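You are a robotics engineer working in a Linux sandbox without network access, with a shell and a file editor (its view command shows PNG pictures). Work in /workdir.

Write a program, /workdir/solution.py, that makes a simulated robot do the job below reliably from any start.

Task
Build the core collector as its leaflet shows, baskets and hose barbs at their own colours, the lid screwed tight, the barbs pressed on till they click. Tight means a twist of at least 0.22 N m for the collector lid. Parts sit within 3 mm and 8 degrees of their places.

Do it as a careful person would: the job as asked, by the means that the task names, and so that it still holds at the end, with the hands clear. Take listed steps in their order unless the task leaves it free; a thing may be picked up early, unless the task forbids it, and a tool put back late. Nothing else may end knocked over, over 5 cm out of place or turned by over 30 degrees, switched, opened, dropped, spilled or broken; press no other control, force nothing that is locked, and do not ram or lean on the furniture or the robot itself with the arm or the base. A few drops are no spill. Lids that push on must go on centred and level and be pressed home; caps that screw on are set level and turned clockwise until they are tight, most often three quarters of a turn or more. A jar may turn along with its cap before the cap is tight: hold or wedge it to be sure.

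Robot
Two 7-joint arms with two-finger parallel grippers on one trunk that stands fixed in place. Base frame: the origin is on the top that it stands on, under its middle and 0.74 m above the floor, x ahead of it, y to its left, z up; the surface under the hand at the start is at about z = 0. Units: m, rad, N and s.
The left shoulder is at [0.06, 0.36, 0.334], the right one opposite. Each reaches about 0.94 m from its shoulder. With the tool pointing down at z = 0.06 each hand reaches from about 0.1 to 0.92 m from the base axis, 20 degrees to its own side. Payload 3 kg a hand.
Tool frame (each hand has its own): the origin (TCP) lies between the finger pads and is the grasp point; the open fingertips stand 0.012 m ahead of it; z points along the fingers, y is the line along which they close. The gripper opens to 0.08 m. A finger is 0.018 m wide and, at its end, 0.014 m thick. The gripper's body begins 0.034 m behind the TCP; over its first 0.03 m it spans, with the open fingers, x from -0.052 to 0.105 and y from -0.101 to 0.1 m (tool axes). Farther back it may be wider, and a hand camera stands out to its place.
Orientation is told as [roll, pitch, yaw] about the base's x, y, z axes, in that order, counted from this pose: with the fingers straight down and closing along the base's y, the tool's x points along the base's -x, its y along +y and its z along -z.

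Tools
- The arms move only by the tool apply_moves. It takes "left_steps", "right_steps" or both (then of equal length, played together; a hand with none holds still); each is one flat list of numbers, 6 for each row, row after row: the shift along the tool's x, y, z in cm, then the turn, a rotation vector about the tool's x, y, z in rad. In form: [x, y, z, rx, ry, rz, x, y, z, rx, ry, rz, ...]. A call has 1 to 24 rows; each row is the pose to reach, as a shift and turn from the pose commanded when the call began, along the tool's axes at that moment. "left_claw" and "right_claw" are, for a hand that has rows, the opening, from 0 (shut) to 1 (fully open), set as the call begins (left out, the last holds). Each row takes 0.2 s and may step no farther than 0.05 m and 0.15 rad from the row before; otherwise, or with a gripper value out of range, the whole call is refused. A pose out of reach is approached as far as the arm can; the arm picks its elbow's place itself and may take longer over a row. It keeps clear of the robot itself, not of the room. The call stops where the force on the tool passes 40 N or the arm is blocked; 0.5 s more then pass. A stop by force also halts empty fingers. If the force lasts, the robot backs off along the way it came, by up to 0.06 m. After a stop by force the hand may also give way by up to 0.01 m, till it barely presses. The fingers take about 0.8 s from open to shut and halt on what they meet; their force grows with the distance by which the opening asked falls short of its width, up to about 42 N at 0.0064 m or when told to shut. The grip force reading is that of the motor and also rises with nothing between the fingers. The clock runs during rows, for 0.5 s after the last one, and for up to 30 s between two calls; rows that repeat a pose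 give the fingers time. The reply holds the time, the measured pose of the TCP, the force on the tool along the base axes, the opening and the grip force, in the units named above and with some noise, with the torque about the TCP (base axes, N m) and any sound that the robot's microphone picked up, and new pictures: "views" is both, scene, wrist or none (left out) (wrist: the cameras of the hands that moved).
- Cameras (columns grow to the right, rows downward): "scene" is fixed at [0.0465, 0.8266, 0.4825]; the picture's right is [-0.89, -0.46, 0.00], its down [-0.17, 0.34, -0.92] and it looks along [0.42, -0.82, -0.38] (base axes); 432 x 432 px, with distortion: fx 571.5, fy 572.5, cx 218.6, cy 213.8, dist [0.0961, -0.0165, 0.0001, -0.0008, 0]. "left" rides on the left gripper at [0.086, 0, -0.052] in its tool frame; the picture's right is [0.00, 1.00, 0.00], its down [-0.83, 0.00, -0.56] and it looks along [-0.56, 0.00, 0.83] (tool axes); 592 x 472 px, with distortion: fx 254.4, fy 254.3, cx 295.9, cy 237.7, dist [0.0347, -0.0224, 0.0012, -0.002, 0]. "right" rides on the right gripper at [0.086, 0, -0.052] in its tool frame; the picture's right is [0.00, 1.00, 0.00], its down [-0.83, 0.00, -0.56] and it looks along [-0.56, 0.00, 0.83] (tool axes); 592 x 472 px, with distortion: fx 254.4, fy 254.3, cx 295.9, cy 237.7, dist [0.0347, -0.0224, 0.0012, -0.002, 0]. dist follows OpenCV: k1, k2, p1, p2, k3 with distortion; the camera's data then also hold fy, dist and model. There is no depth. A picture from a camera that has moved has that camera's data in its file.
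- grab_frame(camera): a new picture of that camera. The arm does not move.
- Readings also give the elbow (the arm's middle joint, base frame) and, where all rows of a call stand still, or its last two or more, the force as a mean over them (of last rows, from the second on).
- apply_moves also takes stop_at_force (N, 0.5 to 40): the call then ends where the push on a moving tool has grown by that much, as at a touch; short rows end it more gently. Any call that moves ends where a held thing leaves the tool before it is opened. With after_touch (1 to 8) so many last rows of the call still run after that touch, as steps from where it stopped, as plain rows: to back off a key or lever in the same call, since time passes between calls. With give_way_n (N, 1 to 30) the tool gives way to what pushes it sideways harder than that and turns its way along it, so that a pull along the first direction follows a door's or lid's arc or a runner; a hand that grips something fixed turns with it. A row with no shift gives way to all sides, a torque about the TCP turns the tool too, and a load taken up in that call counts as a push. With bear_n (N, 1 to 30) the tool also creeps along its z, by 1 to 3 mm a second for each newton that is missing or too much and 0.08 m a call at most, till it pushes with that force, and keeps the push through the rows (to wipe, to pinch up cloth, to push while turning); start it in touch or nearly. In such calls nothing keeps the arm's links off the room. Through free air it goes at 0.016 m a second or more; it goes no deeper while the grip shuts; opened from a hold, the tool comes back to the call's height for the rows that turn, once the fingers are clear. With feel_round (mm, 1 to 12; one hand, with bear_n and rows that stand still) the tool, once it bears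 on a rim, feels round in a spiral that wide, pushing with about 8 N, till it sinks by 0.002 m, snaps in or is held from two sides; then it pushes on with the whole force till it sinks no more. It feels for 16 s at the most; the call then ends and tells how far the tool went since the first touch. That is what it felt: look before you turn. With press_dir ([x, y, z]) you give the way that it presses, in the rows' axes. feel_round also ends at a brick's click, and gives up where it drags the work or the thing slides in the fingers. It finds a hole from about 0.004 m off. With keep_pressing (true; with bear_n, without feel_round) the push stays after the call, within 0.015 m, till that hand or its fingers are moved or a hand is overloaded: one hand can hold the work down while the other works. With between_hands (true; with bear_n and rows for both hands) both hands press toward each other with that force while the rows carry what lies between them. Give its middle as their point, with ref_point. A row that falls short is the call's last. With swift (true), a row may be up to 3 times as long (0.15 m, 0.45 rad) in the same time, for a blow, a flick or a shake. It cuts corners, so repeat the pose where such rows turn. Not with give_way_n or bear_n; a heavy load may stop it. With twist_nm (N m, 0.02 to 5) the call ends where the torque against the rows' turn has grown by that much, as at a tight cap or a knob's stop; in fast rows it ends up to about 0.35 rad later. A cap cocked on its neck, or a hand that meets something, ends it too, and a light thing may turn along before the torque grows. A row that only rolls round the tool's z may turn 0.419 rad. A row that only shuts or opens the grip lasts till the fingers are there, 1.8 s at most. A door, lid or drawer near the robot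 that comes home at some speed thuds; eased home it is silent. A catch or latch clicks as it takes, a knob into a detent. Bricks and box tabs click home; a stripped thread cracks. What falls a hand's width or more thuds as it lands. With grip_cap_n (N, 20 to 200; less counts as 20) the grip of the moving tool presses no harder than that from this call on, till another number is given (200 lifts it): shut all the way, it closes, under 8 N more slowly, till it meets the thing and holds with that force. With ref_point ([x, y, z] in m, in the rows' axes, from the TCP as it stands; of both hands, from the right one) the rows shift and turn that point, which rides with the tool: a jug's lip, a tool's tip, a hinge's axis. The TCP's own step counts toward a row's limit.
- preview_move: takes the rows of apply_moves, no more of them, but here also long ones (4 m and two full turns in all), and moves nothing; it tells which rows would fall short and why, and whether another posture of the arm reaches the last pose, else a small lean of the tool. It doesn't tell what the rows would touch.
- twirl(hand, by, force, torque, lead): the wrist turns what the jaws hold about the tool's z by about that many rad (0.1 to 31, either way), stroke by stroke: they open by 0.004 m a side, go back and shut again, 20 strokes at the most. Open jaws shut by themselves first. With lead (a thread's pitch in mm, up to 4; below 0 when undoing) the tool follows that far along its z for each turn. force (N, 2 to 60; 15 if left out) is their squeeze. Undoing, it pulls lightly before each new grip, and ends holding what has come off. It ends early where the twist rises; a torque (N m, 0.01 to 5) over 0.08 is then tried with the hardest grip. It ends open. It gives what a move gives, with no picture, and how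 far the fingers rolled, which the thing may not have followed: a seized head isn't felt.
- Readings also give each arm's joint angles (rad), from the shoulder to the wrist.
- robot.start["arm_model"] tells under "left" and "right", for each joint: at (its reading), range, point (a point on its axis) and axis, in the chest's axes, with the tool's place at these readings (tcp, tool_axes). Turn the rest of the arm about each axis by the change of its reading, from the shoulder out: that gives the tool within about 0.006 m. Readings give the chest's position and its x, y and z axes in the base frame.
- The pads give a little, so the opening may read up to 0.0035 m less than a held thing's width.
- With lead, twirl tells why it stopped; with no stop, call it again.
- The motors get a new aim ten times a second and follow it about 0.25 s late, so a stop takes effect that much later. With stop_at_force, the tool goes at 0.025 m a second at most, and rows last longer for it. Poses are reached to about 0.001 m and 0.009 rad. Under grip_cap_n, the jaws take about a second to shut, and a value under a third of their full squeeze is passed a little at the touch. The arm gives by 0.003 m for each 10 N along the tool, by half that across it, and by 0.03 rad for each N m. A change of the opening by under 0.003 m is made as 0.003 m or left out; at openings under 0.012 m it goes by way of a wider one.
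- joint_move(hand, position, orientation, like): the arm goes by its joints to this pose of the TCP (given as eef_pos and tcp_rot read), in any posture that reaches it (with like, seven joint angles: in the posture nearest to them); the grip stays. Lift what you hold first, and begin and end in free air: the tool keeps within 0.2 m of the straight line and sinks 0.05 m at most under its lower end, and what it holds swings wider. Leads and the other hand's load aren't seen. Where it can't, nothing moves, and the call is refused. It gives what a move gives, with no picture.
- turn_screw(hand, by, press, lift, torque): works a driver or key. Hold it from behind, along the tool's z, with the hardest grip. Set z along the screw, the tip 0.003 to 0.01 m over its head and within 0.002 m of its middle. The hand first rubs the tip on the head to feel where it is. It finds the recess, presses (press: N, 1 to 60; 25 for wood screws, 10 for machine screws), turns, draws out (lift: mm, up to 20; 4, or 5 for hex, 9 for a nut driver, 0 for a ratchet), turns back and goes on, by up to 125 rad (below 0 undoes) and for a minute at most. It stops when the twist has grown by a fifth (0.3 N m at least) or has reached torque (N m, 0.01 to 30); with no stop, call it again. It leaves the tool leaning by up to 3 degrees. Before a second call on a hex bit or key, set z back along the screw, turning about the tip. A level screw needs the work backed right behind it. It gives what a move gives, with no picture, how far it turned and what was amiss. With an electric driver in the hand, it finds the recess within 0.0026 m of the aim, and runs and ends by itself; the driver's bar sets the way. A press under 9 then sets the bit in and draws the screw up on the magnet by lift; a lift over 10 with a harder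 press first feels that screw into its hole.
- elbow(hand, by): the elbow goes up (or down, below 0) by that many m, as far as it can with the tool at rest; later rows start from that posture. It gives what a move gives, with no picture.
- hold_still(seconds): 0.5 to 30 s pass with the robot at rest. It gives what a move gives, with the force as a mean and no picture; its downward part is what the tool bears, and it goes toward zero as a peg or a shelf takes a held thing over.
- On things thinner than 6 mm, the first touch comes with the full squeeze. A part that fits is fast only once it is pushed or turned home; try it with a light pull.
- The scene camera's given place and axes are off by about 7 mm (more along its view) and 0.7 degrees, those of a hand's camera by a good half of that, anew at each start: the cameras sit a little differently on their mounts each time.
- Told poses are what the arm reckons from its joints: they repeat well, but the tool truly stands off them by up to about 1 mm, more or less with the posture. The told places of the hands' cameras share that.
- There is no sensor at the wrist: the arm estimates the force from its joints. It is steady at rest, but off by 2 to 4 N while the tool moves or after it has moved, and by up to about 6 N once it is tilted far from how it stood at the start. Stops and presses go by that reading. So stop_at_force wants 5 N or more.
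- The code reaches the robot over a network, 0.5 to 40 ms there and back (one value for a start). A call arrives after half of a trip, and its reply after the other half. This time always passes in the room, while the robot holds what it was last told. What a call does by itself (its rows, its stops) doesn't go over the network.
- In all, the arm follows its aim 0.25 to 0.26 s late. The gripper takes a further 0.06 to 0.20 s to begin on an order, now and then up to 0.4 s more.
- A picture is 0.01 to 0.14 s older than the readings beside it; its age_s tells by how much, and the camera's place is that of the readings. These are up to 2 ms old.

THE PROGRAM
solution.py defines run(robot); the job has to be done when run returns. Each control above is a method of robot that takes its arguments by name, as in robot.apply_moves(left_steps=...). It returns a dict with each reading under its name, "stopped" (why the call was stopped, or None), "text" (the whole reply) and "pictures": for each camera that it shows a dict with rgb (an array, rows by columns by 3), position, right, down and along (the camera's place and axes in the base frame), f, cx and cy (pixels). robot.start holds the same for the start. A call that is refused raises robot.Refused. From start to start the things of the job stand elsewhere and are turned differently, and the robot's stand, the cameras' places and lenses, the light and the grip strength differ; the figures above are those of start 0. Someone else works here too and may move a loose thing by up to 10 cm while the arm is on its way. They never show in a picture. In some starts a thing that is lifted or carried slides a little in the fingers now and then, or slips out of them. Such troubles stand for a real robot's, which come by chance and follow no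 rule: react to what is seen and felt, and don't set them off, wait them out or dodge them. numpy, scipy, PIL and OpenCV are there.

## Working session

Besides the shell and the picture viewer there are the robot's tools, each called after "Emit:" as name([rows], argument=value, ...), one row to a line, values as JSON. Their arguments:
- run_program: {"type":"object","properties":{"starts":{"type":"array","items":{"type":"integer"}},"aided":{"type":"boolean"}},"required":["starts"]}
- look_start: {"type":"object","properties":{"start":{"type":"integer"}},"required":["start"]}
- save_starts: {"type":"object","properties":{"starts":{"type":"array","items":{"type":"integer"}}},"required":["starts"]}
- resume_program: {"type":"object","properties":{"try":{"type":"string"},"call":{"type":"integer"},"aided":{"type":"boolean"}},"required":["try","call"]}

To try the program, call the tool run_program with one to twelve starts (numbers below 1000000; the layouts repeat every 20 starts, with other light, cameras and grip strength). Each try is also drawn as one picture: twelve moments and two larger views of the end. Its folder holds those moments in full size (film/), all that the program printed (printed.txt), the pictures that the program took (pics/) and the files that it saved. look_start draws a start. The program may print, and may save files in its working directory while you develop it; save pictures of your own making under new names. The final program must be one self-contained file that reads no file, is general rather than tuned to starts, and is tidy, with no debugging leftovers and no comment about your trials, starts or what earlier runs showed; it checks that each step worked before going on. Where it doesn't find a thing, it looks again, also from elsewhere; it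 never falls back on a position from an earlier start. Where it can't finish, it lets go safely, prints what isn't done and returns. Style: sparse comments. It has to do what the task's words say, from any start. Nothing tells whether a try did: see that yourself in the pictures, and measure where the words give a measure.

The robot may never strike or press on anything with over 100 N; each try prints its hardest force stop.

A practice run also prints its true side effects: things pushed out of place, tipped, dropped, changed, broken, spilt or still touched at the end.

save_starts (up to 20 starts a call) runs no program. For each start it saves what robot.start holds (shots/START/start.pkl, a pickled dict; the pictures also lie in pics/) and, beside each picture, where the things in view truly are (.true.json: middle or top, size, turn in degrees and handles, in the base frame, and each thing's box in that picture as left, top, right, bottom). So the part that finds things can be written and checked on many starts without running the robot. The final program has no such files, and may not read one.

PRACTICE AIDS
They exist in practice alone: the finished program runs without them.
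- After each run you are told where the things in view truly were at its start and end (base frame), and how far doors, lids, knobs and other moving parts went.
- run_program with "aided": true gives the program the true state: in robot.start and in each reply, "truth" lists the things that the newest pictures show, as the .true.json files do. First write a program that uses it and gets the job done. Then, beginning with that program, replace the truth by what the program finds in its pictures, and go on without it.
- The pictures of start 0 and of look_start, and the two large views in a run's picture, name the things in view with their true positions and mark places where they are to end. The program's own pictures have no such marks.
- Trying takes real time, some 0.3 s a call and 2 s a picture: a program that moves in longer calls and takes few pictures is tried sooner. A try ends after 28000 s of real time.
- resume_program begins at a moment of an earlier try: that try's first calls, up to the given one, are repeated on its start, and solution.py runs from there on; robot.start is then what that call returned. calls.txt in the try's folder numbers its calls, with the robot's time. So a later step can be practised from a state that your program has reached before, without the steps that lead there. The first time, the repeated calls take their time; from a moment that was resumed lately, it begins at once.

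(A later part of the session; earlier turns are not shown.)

View /workdir/runs/040_start6117/film.png

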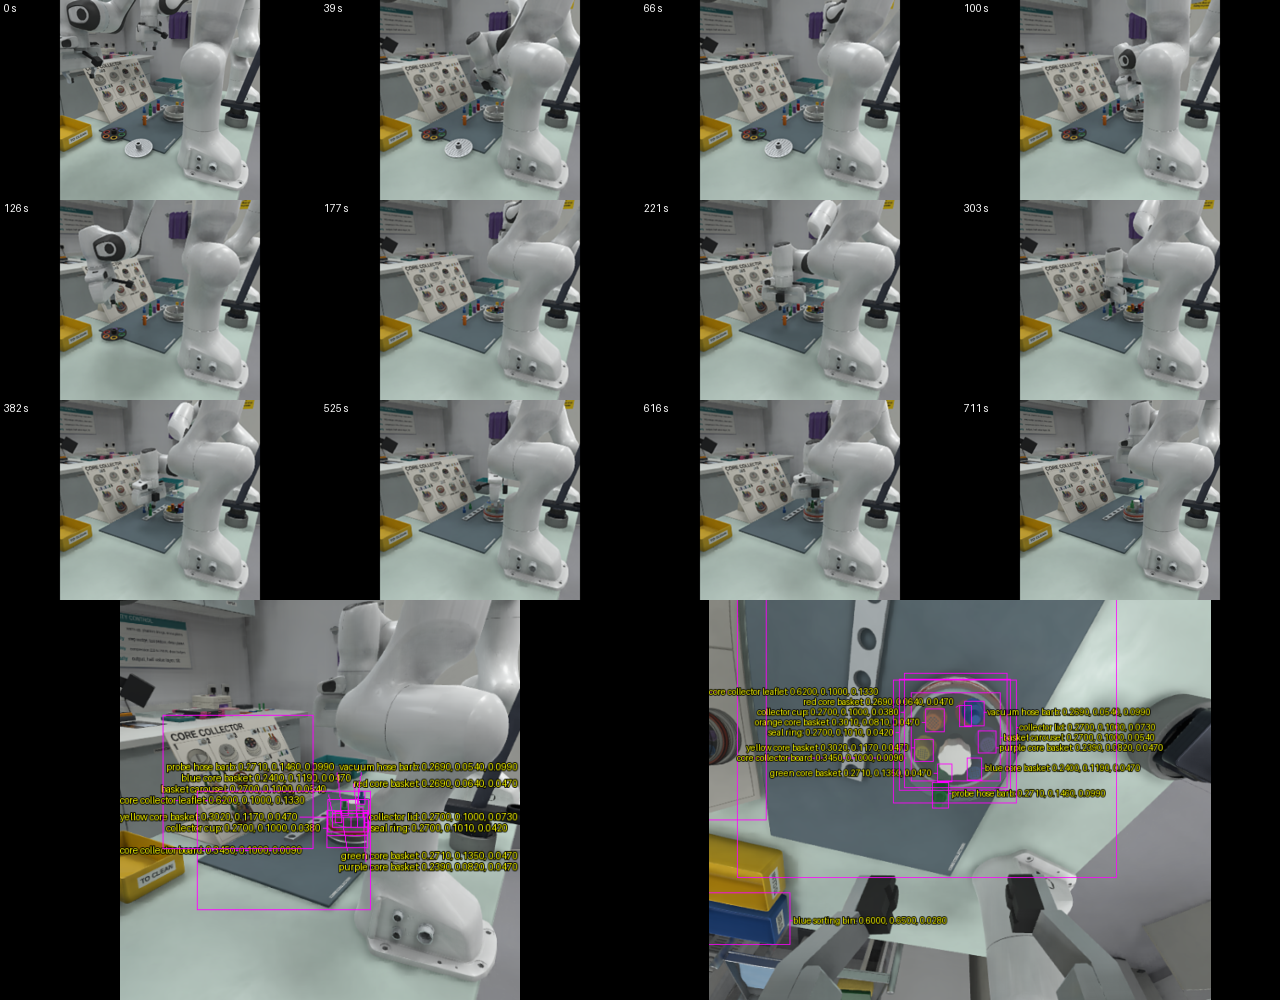

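```bash
cd /workdir; cat dev/s5.py
```

```text
STATIONS = ((0.40, 0.20, 0.0), (0.36, 0.34, 0.4), (0.42, 0.18, -0.8))
# Shifts to try where a part does not go in at once, and turns to find the flat of the pin for the carousel.
SHIFTS = [(np.zeros(3), 0.0)] + [(r * heading(a + k * math.pi / 6), 0.0)
                                 for k, r in enumerate((0.0012, 0.0022)) for a in angles(6)]
TWISTS = [(np.zeros(3), side * twist) for twist in np.arange(0.1, math.pi, 0.1) for side in (1, -1)]
SLIDES = (0.0, 0.003, 0.006, 0.009)


class Job:
    def __init__(self, robot):
        self.arms = [Arm(robot, side) for side in ("left", "right")]
        self.arm = self.arms[1]
        self.world = World()
        self.planner = Planner(self.world, self.arms)
        self.hints, self.last_grasp, self.lodged = [], None, False

    def use(self, arm):
        for other in self.arms:
            if other is not arm or arm.twisted:
                other.park()
        arm.unpark()
        self.arm = arm

    def overview(self, x, y, yaw):
        middle = self.world.ground.middle[1] / 2 if self.world.ground else 0.0
        for arm in self.arms:
            arm.rise(0.2, 0.035)
        for arm in sorted(self.arms, key=lambda a: a.sign * a.p[1]):
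            arm.unpark()
            arm.move([x, middle + arm.sign * y, 0.31], tool_axes(arm.sign * yaw, 0.36), step=0.045)
        return [arm.look() for arm in self.arms]

    def calibrate(self, arm):
        """Finds how the camera sits on the hand, from four views of the empty cup."""
        cup, views = self.world["cup"], []
        self.use(arm)
        for swing, past, z, pitch in [(0.0, 0.0, 0.15, 0.5)] + [(a, 0.02, 0.14, 0.0) for a in (-1.2, 0.3, 1.8)]:
            yaw = arm.bearing(cup.p) - arm.sign * swing
            arm.move(at_height(cup.p + past * heading(yaw), z), tool_axes(yaw, pitch))
            views.append(arm.look())
        best = Fit(cup, 0.0, 0.0)
        for shift in sorted(itertools.product((0, -0.007, 0.007), repeat=3), key=np.linalg.norm):
            for view in views:
                view.seat(np.r_[shift, 0, 0, 0])
            found = best
            for _ in range(2):
                found = fit(found.body, views, (0.006, 0.006, 0, 0, 0, 0), reaches=(14, 10, 7, 5, 3, 2, 2),
                            mount_spread=(0.005,) * 3 + (0.008,) * 3)
            note("calib", arm.side, found.body, views[0].mount * 1e3, found.support)  #dev
            if found.support > best.support:
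                best, mount = found, views[0].mount
            if best.support > 0.96:
                break
        if best.support < 0.85:
            raise Trouble("the views of the cup do not agree")
        arm.mount, self.world.bodies["cup"] = mount, best.body

    def prepare(self, station):
        views = self.overview(*station)
        for arm, view in zip(self.arms, views):
            arm.gain = white_balance(view)
            view.balance(arm.gain)
        self.world.find_cup(views)
        for arm, view in zip(self.arms, views):
            self.calibrate(arm)
            view.seat(arm.mount)
        for name in SEARCH_ORDER:
            if name in (SEARCH_ORDER[0], SEARCH_ORDER[4]):
                self.world.ground = Ground(views, self.world.bodies.values())
            self.world.search(name, views)

    def survey(self, wanted):
        """Looks the whole place over again, from further stations while the wanted part is missing."""
        world = self.world
        loose = [name for name in SEARCH_ORDER if name not in world.built]
        before = {name: world.bodies.pop(name) for name in loose if name in world.bodies}
        for station in STATIONS:
            views = self.overview(*station)
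            anchored = world.follow("lid" if "lid" in world.built else "cup", views)
            for name, body in before.items():
                if name not in world.bodies and name != wanted:
                    world.confirm(body, views)
            for name in loose:
                if name not in world.bodies:
                    world.search(name, views, [b for b in [*before.values(), *self.hints] if b.name == name])
            if anchored and wanted in world.bodies:
                return

    def travel(self, p, R, opening=None):
        """Goes up, over everything and down to the pose."""
        arm = self.arm
        hand = hand_points(round(opening or arm.width, 3))
        if arm.held:
            hand = np.vstack([hand, arm.held.world(arm.held.skin())])
        name = arm.held.name if arm.held else None
        near = apart(arm.p, p) < 0.03 and np.linalg.norm(turn_of(arm.R.T @ R)) < 0.3
        via = p if near else arm.outside(p)
        if not near:
            arm.rise(0.13)
            # A leaning hand that swings round may meet an arm's base; then it turns with the fingers down.
            if any(arm.posture(*pose)[1] == math.inf for pose in arm.path(at_height(via, 0.15), R, 0.03, 0.3)[:-1]):
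                note("detour")  #dev
                arm.rise(0.2)
                arm.move(arm.p, tool_axes(arm.yaw_at(arm.p, arm.R)))
                arm.move(at_height(via, 0.2), tool_axes(arm.yaw_at(p, R)))
        for z in np.arange(max(p[2], 0.13), 0.26, 0.02):
            way = arm.path(at_height(via, z), R, 0.03, 0.3)
            if all(self.planner.room(at_height(q, z) + hand @ S.T, name) > 0.015 for q, S in way[:-1]):
                break
        if not near:
            arm.rise(z)
            arm.move(at_height(via, z), R, opening=opening)
        if near or apart(via, p) > 0.003:
            arm.move(at_height(p, max(p[2], arm.p[2])), R, step=0.02, opening=opening)
        if arm.p[2] > p[2] + 0.003:
            arm.move(p, R, step=0.02)

    def approach(self, name, grasps, goals, may_clear=True):
        """Hovers over the part until a close look bears out the plan."""
        world = self.world
        for _ in range(4):
            body = world[name]
            plan = self.planner.plan(body, grasps(body), goals(body))
            if not plan.goal:
                if not may_clear:
                    raise Trouble(f"there is no room to grasp the {name}")
                blocker = self.planner.blocker(body, grasps(body), goals(body))
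                self.set_down(self.take(blocker.name, top_grasps, self.planner.resting_goals, False).goal)
                continue
            note("plan", body, plan.arm.side, round(plan.cost, 1), plan.grasp.p * 1e3, plan.grasp.opening, "goal", plan.goal.p * 1e3)  #dev
            self.use(plan.arm)
            self.last_grasp, p = (plan.arm, body.R @ plan.grasp.R), body.world(plan.grasp.p)
            tops = [b.world(b.skin())[:, 2].max() for b in world.bodies.values() if apart(b.p, p) < b.radius + 0.05]
            hover, views = at_height(p, max(p[2] + 0.04, max(tops) + 0.03, 0.085)), []
            tag("near " + name)  #dev
            self.travel(hover + 0.065 * UP, body.R @ plan.grasp.R, plan.grasp.opening)
            views.append(self.arm.look())
            self.arm.move(hover, body.R @ plan.grasp.R, step=0.02)
            views.append(self.arm.look())
            if not (world.confirm(body, views[1:]) and world.confirm(body, views) or world.search(name, views[1:])):
                raise Trouble("it is not where it was")
            seen = world[name]
            if apart(seen.middle, body.middle) < 0.006 and np.linalg.norm(turn_of(seen.R @ body.R.T)) < 0.2:
                return plan
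        raise Trouble("it is seen somewhere else each time")

    def reach_down(self, body, grasp):
        arm, p, R = self.arm, body.world(grasp.p), body.R @ grasp.R
        arm.move(at_height(p, arm.p[2]), R)
        if arm.sink(p + 0.01 * UP, R, step=0.004, force=8) > 0.004 or arm.sink(p, R, step=0.002) > 0.003:
            raise Trouble("something is in the fingers' way")

    def close_on(self, body, grasp):
        """Gives the body as the closing fingers have centred it."""
        arm = self.arm
        self.reach_down(body, grasp)
        arm.grip(0.0)
        if abs(arm.width - KINDS[body.kind].width - grasp.extra) > 0.0035:
            raise Trouble("the fingers did not close on it")
        return body.at(body.p + (arm.p - body.world(grasp.p)) @ arm.R[:, 1] * arm.R[:, 1])

    def take(self, name, grasps, goals, may_clear=True):
        plan = self.approach(name, grasps, goals, may_clear)
        arm, body = self.arm, self.close_on(self.world[name], plan.grasp)
        p = arm.p
        arm.hold(body)
        self.hints = [self.world.bodies.pop(name)]
        if not arm.attempt(p + 0.03 * UP, step=0.005, stop_at_force=12):
            arm.move(p, step=0.003)
            self.let_go()
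            self.lodged = True
            raise Trouble("it is held fast")
        return plan

    def check_hold(self, view):
        """Finds how far the part has slid down in the fingers, or its whole pose where its markings tell that."""
        arm, body = self.arm, self.arm.carried()
        marked, others = body.kind in ("carousel", "ring"), self.world.others(body.name)
        fits = [fit(body.at(body.p - slid * UP), [view], (0.001, 0.0005, 0.001, 0.015, 0.02, 0.03 * marked),
                    others, arm.R, arm.p, (6, 4, 3, 2, 2)) for slid in ((0.0,) if marked else SLIDES)]
        if marked:
            fits.append(fit(body, [view], (0.002, 0.0005, 0.008, 0.02, 0.06, 0.1),
                            others, arm.R, arm.p, (24, 16, 10, 6, 4, 2, 2)))
        found = max(fits, key=lambda f: f.support + 0.05 * (f is fits[0]))
        note("hold", body, "fit", found.body, [round(f.support, 2) for f in fits], (found.body.p - body.p) @ arm.R * 1e3)  #dev
        if found.support < 0.35:
            raise Trouble("it does not lie in the fingers as it should")
        if marked:
            arm.hold(found.body)
        elif abs(found.body.p[2] - body.p[2]) > 0.0015:
            arm.hold(body.at(at_height(body.p, found.body.p[2])))

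    def let_go(self):
        arm, body = self.arm, self.arm.carried()
        arm.held, self.hints = None, [body]
        self.world.bodies[body.name] = body
        arm.grip(KINDS[body.kind].release + max(0.0, arm.width - KINDS[body.kind].width))
        arm.move(arm.p + 0.025 * UP, step=0.006)

    def set_down(self, goal):
        arm = self.arm
        p, R = arm.pose_for(goal)
        self.travel(p + 0.04 * UP, R)
        arm.sink(p + 0.008 * UP, R, step=0.004, force=8)
        arm.sink(p - 0.0005 * UP, R, step=0.001, force=6)
        self.let_go()
        self.world.bodies[goal.name] = self.world.at_rest(self.world[goal.name])

    def tell_ends(self, name):
        """Looks at one end of a lying basket, to learn which is its pierced top."""
        grasp = self.approach(name, lambda body: [g for g in side_grasps(body) if abs(g.R[2, 2]) < 0.3],
                              lambda body: [(body, 0.0)]).grasp
        body = self.world[name]
        self.arm.sink(body.world(grasp.p) + 0.015 * UP, step=0.004, force=8)
        tag("end " + name)  #dev
        view = self.arm.look()
        if not self.world.confirm(body, [view]):
            raise Trouble("it is not where it was")
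        body = self.world[name]
        if pierced(view, body) != (body.local(view.p)[2] > 0):
            self.world.bodies[name] = body.at(body.world(body.height * UP), lying(body.pointing + math.pi))

    def stand_up(self, name):
        world, planner, basket = self.world, self.planner, name.endswith("basket")
        if basket:
            self.tell_ends(name)
        if planner.plan(world[name], steep_grasps(world[name]), planner.standing_goals(world[name])).cost > 4:
            self.set_down(self.take(name, top_grasps, planner.lying_goals).goal)
        self.set_down(self.take(name, steep_grasps, planner.standing_goals).goal)
        if basket:
            tag("stood " + name)  #dev
            views = self.two_looks(at_height(world[name].p, 0.095))
            if not world.confirm(world[name], views):
                raise Trouble("it did not stay standing")
            if not any(pierced(view, world[name]) for view in views):
                self.set_down(self.take(name, top_grasps, lambda body: planner.resting_goals(body, 0.7)).goal)
                raise Trouble("it stood on its top")

    def line_up(self, plan):
        """Looks at the collector and at the part in hand; gives the goal as it then stands."""
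        arm, world, goal = self.arm, self.world, plan.goal
        anchor = {"basket": "carousel", "barb": "lid"}.get(goal.kind, "cup")
        entry = KINDS[goal.kind].entry
        hover = max(entry, 0.066) + 0.02
        for _ in range(3):
            seat = world.seat(goal.name)
            p, R = arm.pose_for(goal.at(at_height(goal.p, hover)))
            tag("off " + goal.name)  #dev
            for higher in (0.0, 0.06):
                self.travel(p + higher * UP - 0.045 * goal.wide * unit(at_height(R[:, 0], 0.0)), R)
                views = [arm.look()]
                self.check_hold(views[0])
                if world.follow(anchor, views):
                    break
            else:
                raise Trouble(f"the {anchor} is not where it was")
            if apart(world.seat(goal.name).p, seat.p) < 0.006:
                break
            goal = self.planner.best_goal(arm, plan.grasp, self.planner.seats(goal), arm.yaw_at(arm.p, arm.R)).goal
            if not goal:
                raise Trouble("its place can't be reached with this grasp")
        goal = goal.at(at_height(world.seat(goal.name).p, goal.p[2]))
        arm.move(*arm.pose_for(goal.at(at_height(goal.p, hover))), step=0.015)
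        arm.sink(*arm.pose_for(goal.at(at_height(goal.p, entry + 0.01))), step=0.004, force=8)
        tag("over " + goal.name)  #dev
        views.append(arm.look())
        self.check_hold(views[1])
        if not goal.wide:
            world.follow(anchor, views)
        return goal.at(at_height(world.seat(goal.name).p, goal.p[2]))

    def insert(self, goal, home):
        """Lowers the part until its foot is below the height home, feeling round where it lands on an edge."""
        arm, entry = self.arm, KINDS[goal.kind].entry
        depth = goal.p[2] - (0.007 if goal.kind == "ring" else 0.001)
        for shift, twist in SHIFTS + TWISTS * (goal.kind == "carousel"):
            aim = goal.at(goal.p + shift, spin(twist) @ goal.R)
            if twist and arm.posture(*arm.pose_for(aim))[1] == math.inf:
                continue
            for gap in (0.006, 0.004, 0.002):
                arm.attempt(*arm.pose_for(aim.at(at_height(aim.p, entry + gap))), step=0.002, stop_at_force=8)
            note("entry", arm.carried(), "aim", aim.p * 1e3); peek(arm)  #dev
            arm.sink(*arm.pose_for(aim.at(at_height(aim.p, depth))),
                     step=0.0006 if goal.kind == "ring" else 0.0015, force=12 if goal.kind == "barb" else 7)
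            entry = arm.carried().p[2]
            note("sunk", arm.carried(), arm.force); peek(arm)  #dev
            if entry < home:
                if goal.kind == "carousel":
                    self.world.flat = twist + KEY_PLAY * np.sign(twist)
                return
            arm.move(arm.p + 0.005 * UP, step=0.002)
        raise Trouble("it does not go in")

    def centre_carousel(self):
        """Draws the carousel to the middle of its play on the pin, by the basket that is still held in its hole."""
        arm, basket = self.arm, self.arm.carried()
        spot = self.world["carousel"].p + spin(self.world.flat) @ hole_at(basket.colour)
        note("centre", (spot - basket.p)[:2] * 1e3)  #dev
        if apart(spot, basket.p) > 0.001:
            lift = max(0.0, KINDS["basket"].seat + 0.001 - basket.p[2])
            arm.attempt(arm.p + at_height(spot - basket.p, lift), step=0.001, stop_at_force=8)

    def screw(self, due):
        """Turns the lid briskly by the angle that is due, then slowly on until it has twice stopped the wrist.

        A stop before that angle is believed only when it has come four times.
        """
        arm, lid = self.arm, self.world["lid"]
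        top, low, turned, stops, brisk = arm.p[2], arm.easy_yaw(arm.p) - 1.6, 0.0, 0, due
        while stops < (2 if turned >= due else 4):
            if turned > LID_TURN + 4:
                raise Trouble("the lid does not get tight")
            yaw, slow = arm.yaw_at(arm.p, arm.R), turned > brisk - 0.1
            if yaw < low + 0.8:
                yaw += FACET * math.floor((low + 3.3 - yaw) / FACET)
            p = at_height(arm.p, max(top - LID_LEAD * turned, LID_TIGHT + KINDS["lid"].hold))
            arm.grip(KINDS["lid"].release)
            for _ in range(2):
                arm.move(p, tool_axes(yaw), swing=0.25)
            arm.grip(0.0, grip_cap_n=FIRM_GRIP if slow else LIGHT_GRIP)
            if abs(arm.width - KINDS["lid"].width) > 0.0035:
                raise Trouble("the fingers did not close on the knob")
            stroke = 0.7 if slow else min(yaw - low, brisk - turned)
            free = arm.attempt(arm.p - LID_LEAD * stroke * UP, spin(-stroke) @ arm.R,
                               swing=0.03 if slow else 0.13, twist_nm=LID_TWIST)
            stroke = yaw - arm.yaw_at(arm.p, arm.R)
            turned += stroke
            stops = 0 if free or not slow else 1 if stroke > 0.2 else stops + 1
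            if not free and stroke < 0.2:
                brisk = 0.0
            self.world.bodies["lid"] = lid.at(at_height(lid.p, LID_TIGHT), spin(-turned) @ righted(lid.R))
            note("stroke", round(math.degrees(turned)), free, stops, arm.force, arm.width); peek(arm, "lid", "cup")  #dev
        arm.grip(KINDS["lid"].release, grip_cap_n=200)
        arm.move(arm.p + 0.035 * UP, step=0.006)

    def tighten(self):
        """Takes hold of the lid where it sits and turns it as far as it goes."""
        world, lid = self.world, self.world["lid"]
        plan = self.planner.plan(lid, top_grasps(lid), [(lid.at(lid.p, spin(-0.3) @ lid.R), 0.0)])
        if not plan.goal:
            raise Trouble("there is no room to grasp the lid")
        self.use(plan.arm)
        self.travel(lid.world(plan.grasp.p) + 0.045 * UP, lid.R @ plan.grasp.R, plan.grasp.opening)
        tag("near lid")  #dev
        if not world.follow("lid", [self.arm.look()]) or np.trace(world["lid"].R.T @ lid.R) < 2.9:
            raise Trouble("the lid is not where it was")
        self.reach_down(world["lid"], plan.grasp)
        self.screw(0.0)

    def press(self, name):
        """Pushes on the barb's tip with the shut fingers, a little harder each time, until it clicks."""
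        arm, barb = self.arm, self.world.seat(name)
        p = barb.world(barb.height * UP) - FINGERTIP * arm.R[:, 2]
        self.travel(p + 0.012 * UP, arm.R)
        arm.grip(0.0)
        arm.sink(p - 0.002 * UP, step=0.001, force=6)
        note("touch", (arm.p - p) * 1e3, arm.force)  #dev
        for _ in range(14):
            if arm.clicked or arm.force[2] > 31 or arm.p[2] < p[2] - 0.004:
                break
            arm.attempt(arm.p - 0.001 * UP)
            note("pressed", (arm.p - p) * 1e3, arm.force, arm.clicked)  #dev
        arm.move(arm.p + 0.025 * UP, step=0.004)
        arm.grip(KINDS["barb"].take[0])

    def two_looks(self, p):
        """Close views of a spot from two sides."""
        arm, views = self.arm, []
        yaw = arm.yaw_at(p, arm.R)
        for yaw in (yaw, yaw + math.copysign(1.2, arm.easy_yaw(p) - yaw)):
            spots = [(at_height(p + past * heading(yaw), p[2]), tool_axes(yaw, pitch))
                     for past, pitch in ((0.0, 0.0), (0.0, -0.2), (0.02, 0.0), (0.0, 0.2), (-0.03, 0.2))]
            self.travel(*min(spots, key=lambda spot: max(1.0, arm.posture(*spot)[1])))
            views.append(arm.look())
        return views

    def inspect(self, name):
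        """Checks that the part sits where it belongs, and that the baskets beside it still do."""
        world = self.world
        tag("done " + name)  #dev
        views = self.two_looks(at_height(world.seat(name).p, max(0.125, world[name].p[2] + world[name].height + 0.03)))
        world.follow({"basket": "carousel", "barb": "lid"}.get(world[name].kind, "cup"), views)
        for other in [built for built in world.built if world[built].kind == world[name].kind == "basket"]:
            if world.sits(other, views) is False:
                world.built.remove(other)
        if not world.sits(name, views):
            raise Trouble("it does not sit right")
        world.built.append(name)

    def finish(self, name):
        if name.endswith("barb") and not self.arm.clicked:
            self.press(name)
            if not self.arm.clicked:
                raise Trouble("it does not click")
        self.inspect(name)

    def install(self, name):
        if self.world[name].fallen:
            self.stand_up(name)
        goal = self.line_up(self.take(name, top_grasps, self.planner.seats))
        self.arm.clicked, self.lodged = False, True
        if goal.kind == "lid":
            self.arm.grip(0.0, grip_cap_n=LIGHT_GRIP)
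        self.insert(goal, {"ring": 0.06, "lid": 0.0535, "barb": 0.089}.get(goal.kind, goal.p[2] + 0.003))
        if goal.kind == "basket":
            self.centre_carousel()
        if goal.kind == "lid":
            self.world.bodies["lid"], self.arm.held = self.arm.carried(), None
            self.screw(LID_TURN - 0.4)
        else:
            self.let_go()
        self.finish(name)

    def free_hands(self):
        """Puts down what is held and brings the hand up."""
        arm = self.arm
        with contextlib.suppress(Trouble):
            if arm.held:
                self.lodged = False
                arm.rise(0.14, 0.006)
                body, held = arm.carried(), arm.held
                grasp = Grasp(-held.p @ held.R, held.R.T, arm.width, extra=arm.width - KINDS[held.kind].width)
                plan = self.planner.best_goal(arm, grasp, self.planner.resting_goals(body), arm.yaw_at(arm.p, arm.R))
                self.set_down(plan.goal or self.hints[0])
        with contextlib.suppress(Trouble):
            if arm.held:
                arm.sink(at_height(arm.p, FINGERTIP), step=0.003)
        arm.held = None
        with contextlib.suppress(Trouble):
            arm.grip(min(0.08, arm.width + 0.006), grip_cap_n=200)
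            arm.rise(0.15, 0.008)

    def insist(self, label, step, tries):
        self.planner.failed = []
        for count in range(tries):
            self.last_grasp = None
            try:
                return step(count)
            except Trouble as trouble:
                print(f"{label}: {trouble}.")
                note("TROUBLE", label, trouble)  #dev
                self.planner.failed += [self.last_grasp] if self.last_grasp else []
                self.free_hands()
        raise Trouble(f"{label} failed {tries} times")

    def missing(self):
        return [name for name in STEPS if name not in self.world.built]

    def step(self, name, count):
        """A part that got into the collector before the trouble is first tried as it is."""
        lodged, self.lodged = self.lodged and count, False
        if lodged:
            self.world.bodies.setdefault(name, self.world.seat(name))
            if name == "lid":
                self.tighten()
            return self.finish(name)
        if count or name not in self.world.bodies:
            self.survey(name)
        self.install(name)

    def build(self):
        self.insist("first look", lambda count: self.prepare(STATIONS[count % len(STATIONS)]), 4)
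        for _ in range(2 * len(STEPS)):
            for name in self.missing()[:1]:
                self.insist(name, functools.partial(self.step, name), 6)
        if self.missing():
            raise Trouble("parts keep coming out of place")
        self.insist("last check of the lid", lambda count: self.tighten(), 2)


def run(robot):
    job = Job(robot)
    try:
        job.build()
        print("The collector is built.")
    except Exception as trouble:
        print(f"Stopped: {trouble}. Not done: {', '.join(job.missing()) or 'last check of the lid'}.")
        if not isinstance(trouble, Trouble): raise  #dev
    job.free_hands()
    with contextlib.suppress(Trouble):
        job.arm.rise(0.25)
```

```bash
cd /workdir; grep -n "slipped" -B32 -A12 dev/s4.py | sed -n 1,140p; cat dev/mont.py
```

```text
45-            forearm = math.cos(slope) * unit(at_height(wrist, 0.0)) + math.sin(slope) * UP
46-        bend = math.atan2(forearm @ side, forearm @ z)
47-        roll = abs(wrap(math.atan2(np.cross(side, R[:, 0]) @ z, -side @ R[:, 0]) + self.sign * 0.785))
48-        roll = max(roll, abs(self.yaw_at(p, R) - self.easy_yaw(p)))
49-        near, beside = np.linalg.norm(flange[:2]), flange + self.shoulder - self.other_shoulder
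50-        past = np.linalg.norm(beside[:2]) - 0.15 * max(0.0, 0.06 - self.sign * beside[1]) / 0.3
51-        ends = min(apart(p + R @ end, base) for end in HAND_ENDS for base in (self.shoulder, self.other_shoulder))
52-        if not (span < 0.705 and bend > -0.25 and roll < (2.55 if near > 0.32 else 1.6)
53-                and near > 0.275 and past > 0.207 and ends > 0.125):
54-            return wrist + self.shoulder, math.inf
55-        excess = ((0.38 - near) / 0.04, (span - 0.66) / 0.03, (0.3 - bend) / 0.3, (roll - 1.8) / 0.4,
56-                  (0.26 - past) / 0.025, (0.16 - ends) / 0.02)
57-        return wrist + self.shoulder, sum(max(e, 0.0) ** 2 for e in excess)
58-
59-    def outside(self, p):
60-        """The nearest place with room to turn the hand beside the arms' bases."""
61-        base = min(self.shoulder, self.other_shoulder, key=lambda b: apart(b, p))
62-        room = 0.33 if base is self.shoulder else 0.28
63-        return p + max(0.0, room - apart(p, base)) * unit(at_height(p - base, 0.0))
64-
65-    def call(self, poses, opening=None, **options):
66-        """Rows count from the measured pose, which makes up for the arm's small lasting errors."""
67-        rows = [float(v) for p, R in poses for v in (*(100 * (p - self.p) @ self.R), *turn_of(self.R.T @ R))]
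68-        if opening is not None:
69-            options[self.side + "_claw"] = min(1.0, opening / 0.08)
70-        try:
71-            reply = self.robot.apply_moves(**{self.side + "_steps": rows}, **options)
72-        except self.robot.Refused as refusal:
73-            raise Trouble(f"a move was refused: {refusal}") from None
74-        self.read(reply)
75-        if self.held and self.width < 0.5 * KINDS[self.held.kind].width:
76-            self.held = None
77:            raise Trouble("the part has slipped out")
78-        return reply
79-
80-    def path(self, p, R, step, swing):
81-        twist = self.yaw_at(p, R) - self.yaw_at(self.p, self.R)
82-        lean = turn_of(self.R.T @ spin(-twist) @ R)
83-        count = math.ceil(max(np.linalg.norm(p - self.p) / step, (abs(twist) + np.linalg.norm(lean)) / swing, 1))
84-        shares = np.arange(1, count + 1) / count
85-        return [(self.p + (p - self.p) * t, spin(twist * t) @ self.R @ turn(lean * t)) for t in shares]
86-
87-    def attempt(self, p, R=None, step=0.035, swing=0.13, rest=0, **options):
88-        """Moves straight to the pose; False where something stopped it."""
89-        R = self.R if R is None else R
import sys, cv2, numpy as np, glob
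run=sys.argv[1]; ids=sys.argv[2].split(','); cols=int(sys.argv[3]); sc=float(sys.argv[4])
box=[int(v) for v in sys.argv[5].split(',')] if len(sys.argv)>5 else None
ims=[]
for i in ids:
    f=glob.glob(f'/workdir/runs/{run}/pics/{i}_*.png')[0]
    im=cv2.imread(f)
    if box: im=im[box[1]:box[3],box[0]:box[2]]
    im=cv2.resize(im,None,fx=sc,fy=sc,interpolation=cv2.INTER_CUBIC)
    cv2.putText(im,f.split('/')[-1],(4,14),0,0.5,(0,255,255),1)
    ims.append(im)
while len(ims)%cols: ims.append(ims[0]*0)
cv2.imwrite('/workdir/v/a.png',np.vstack([np.hstack(ims[k:k+cols]) for k in range(0,len(ims),cols)]))
```

```bash
cd /workdir; for s in 6117 4075 8159 11227 12248 9185; do echo $s: $(ls runs/040_start$s/pics | grep png | tail -42 | tr '\n' ' '); done; head -5 runs/040_start6117/calls.txt; grep -v apply_moves runs/040_start6117/calls.txt | tail -30
```

```text
6117: 252_right.png 256_right.png 258_right.png 267_right.png 270_right.png 280_right.png 284_right.png 288_right.png 290_right.png 299_right.png 302_right.png 313_right.png 317_right.png 321_right.png 323_right.png 334_right.png 337_right.png 349_right.png 353_right.png 357_right.png 359_right.png 369_right.png 372_right.png 415_right.png 417_right.png 421_right.png 423_right.png 435_left.png 436_right.png 441_right.png 443_right.png 451_right.png 454_right.png 475_right.png 477_right.png 480_right.png 482_right.png 491_right.png 494_right.png 514_right.png 517_right.png 519_right.png
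4075: 263_right.png 273_right.png 277_right.png 281_right.png 283_right.png 292_right.png 295_right.png 306_right.png 310_right.png 317_left.png 319_left.png 328_left.png 331_left.png 343_left.png 347_left.png 355_right.png 357_right.png 368_right.png 371_right.png 415_right.png 417_right.png 420_right.png 423_right.png 444_left.png 446_left.png 462_left.png 463_right.png 468_right.png 470_right.png 487_right.png 489_right.png 497_right.png 500_right.png 520_right.png 522_right.png 525_right.png 527_right.png 536_right.png 539_right.png 560_right.png 563_right.png 565_right.png
8159: 276_right.png 280_right.png 282_right.png 291_right.png 294_right.png 304_right.png 308_right.png 317_left.png 319_left.png 329_left.png 333_left.png 343_left.png 347_left.png 352_left.png 354_left.png 364_left.png 367_left.png 415_left.png 417_left.png 420_left.png 422_left.png 436_left.png 437_right.png 442_right.png 444_right.png 452_right.png 455_right.png 478_right.png 480_right.png 483_right.png 485_right.png 504_left.png 506_left.png 526_right.png 528_right.png 534_right.png 536_right.png 548_right.png 551_right.png 570_right.png 572_right.png 574_right.png
11227: 307_left.png 311_left.png 313_left.png 321_left.png 325_left.png 334_left.png 338_left.png 343_left.png 345_left.png 354_left.png 357_left.png 369_left.png 373_left.png 377_left.png 379_left.png 390_left.png 393_left.png 437_left.png 439_left.png 443_left.png 445_left.png 465_right.png 467_right.png 481_left.png 482_right.png 486_left.png 488_left.png 506_left.png 508_left.png 528_left.png 530_left.png 540_left.png 543_left.png 566_left.png 568_left.png 571_left.png 573_left.png 582_left.png 585_left.png 605_left.png 607_left.png 609_left.png
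12248: 296_left.png 306_left.png 310_left.png 315_left.png 317_left.png 328_left.png 331_left.png 342_left.png 346_left.png 350_left.png 352_left.png 363_left.png 366_left.png 411_left.png 413_left.png 416_left.png 418_left.png 443_right.png 445_right.png 461_left.png 462_right.png 466_right.png 468_right.png 486_right.png 488_right.png 505_right.png 507_right.png 515_right.png 518_right.png 539_right.png 541_right.png 544_right.png 546_right.png 565_left.png 567_left.png 584_left.png 586_left.png 596_left.png 599_left.png 622_left.png 624_left.png 626_left.png
9185: 291_right.png 300_right.png 303_right.png 312_right.png 316_right.png 324_left.png 326_left.png 337_left.png 340_left.png 351_left.png 356_left.png 362_right.png 364_right.png 374_right.png 377_right.png 424_right.png 427_right.png 430_right.png 432_right.png 452_left.png 454_left.png 476_right.png 478_right.png 487_right.png 490_right.png 514_right.png 516_right.png 519_right.png 521_right.png 535_left.png 537_right.png 541_left.png 543_left.png 564_right.png 566_right.png 585_left.png 587_left.png 595_left.png 598_left.png 620_left.png 622_left.png 629_right.png
1 1.9 s apply_moves
2 3.6 s apply_moves
3 4.3 s apply_moves
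4 5.0 s apply_moves
5 7.0 s apply_moves
```

```bash
cd /workdir/dev; python3 mont.py 040_start6117 415,417,421,423,435,436,441,443,451 3 0.75; cp ../v/a.png ../v/a6117.png; python3 mont.py 040_start4075 415,417,420,423,444,446,462,463,468 3 0.75; cp ../v/a.png ../v/a4075.png;  python3 mont.py 040_start8159 415,417,420,422,436,437,442,444,452 3 0.75; cp ../v/a.png ../v/a8159.png
```

```text
(no output)
```

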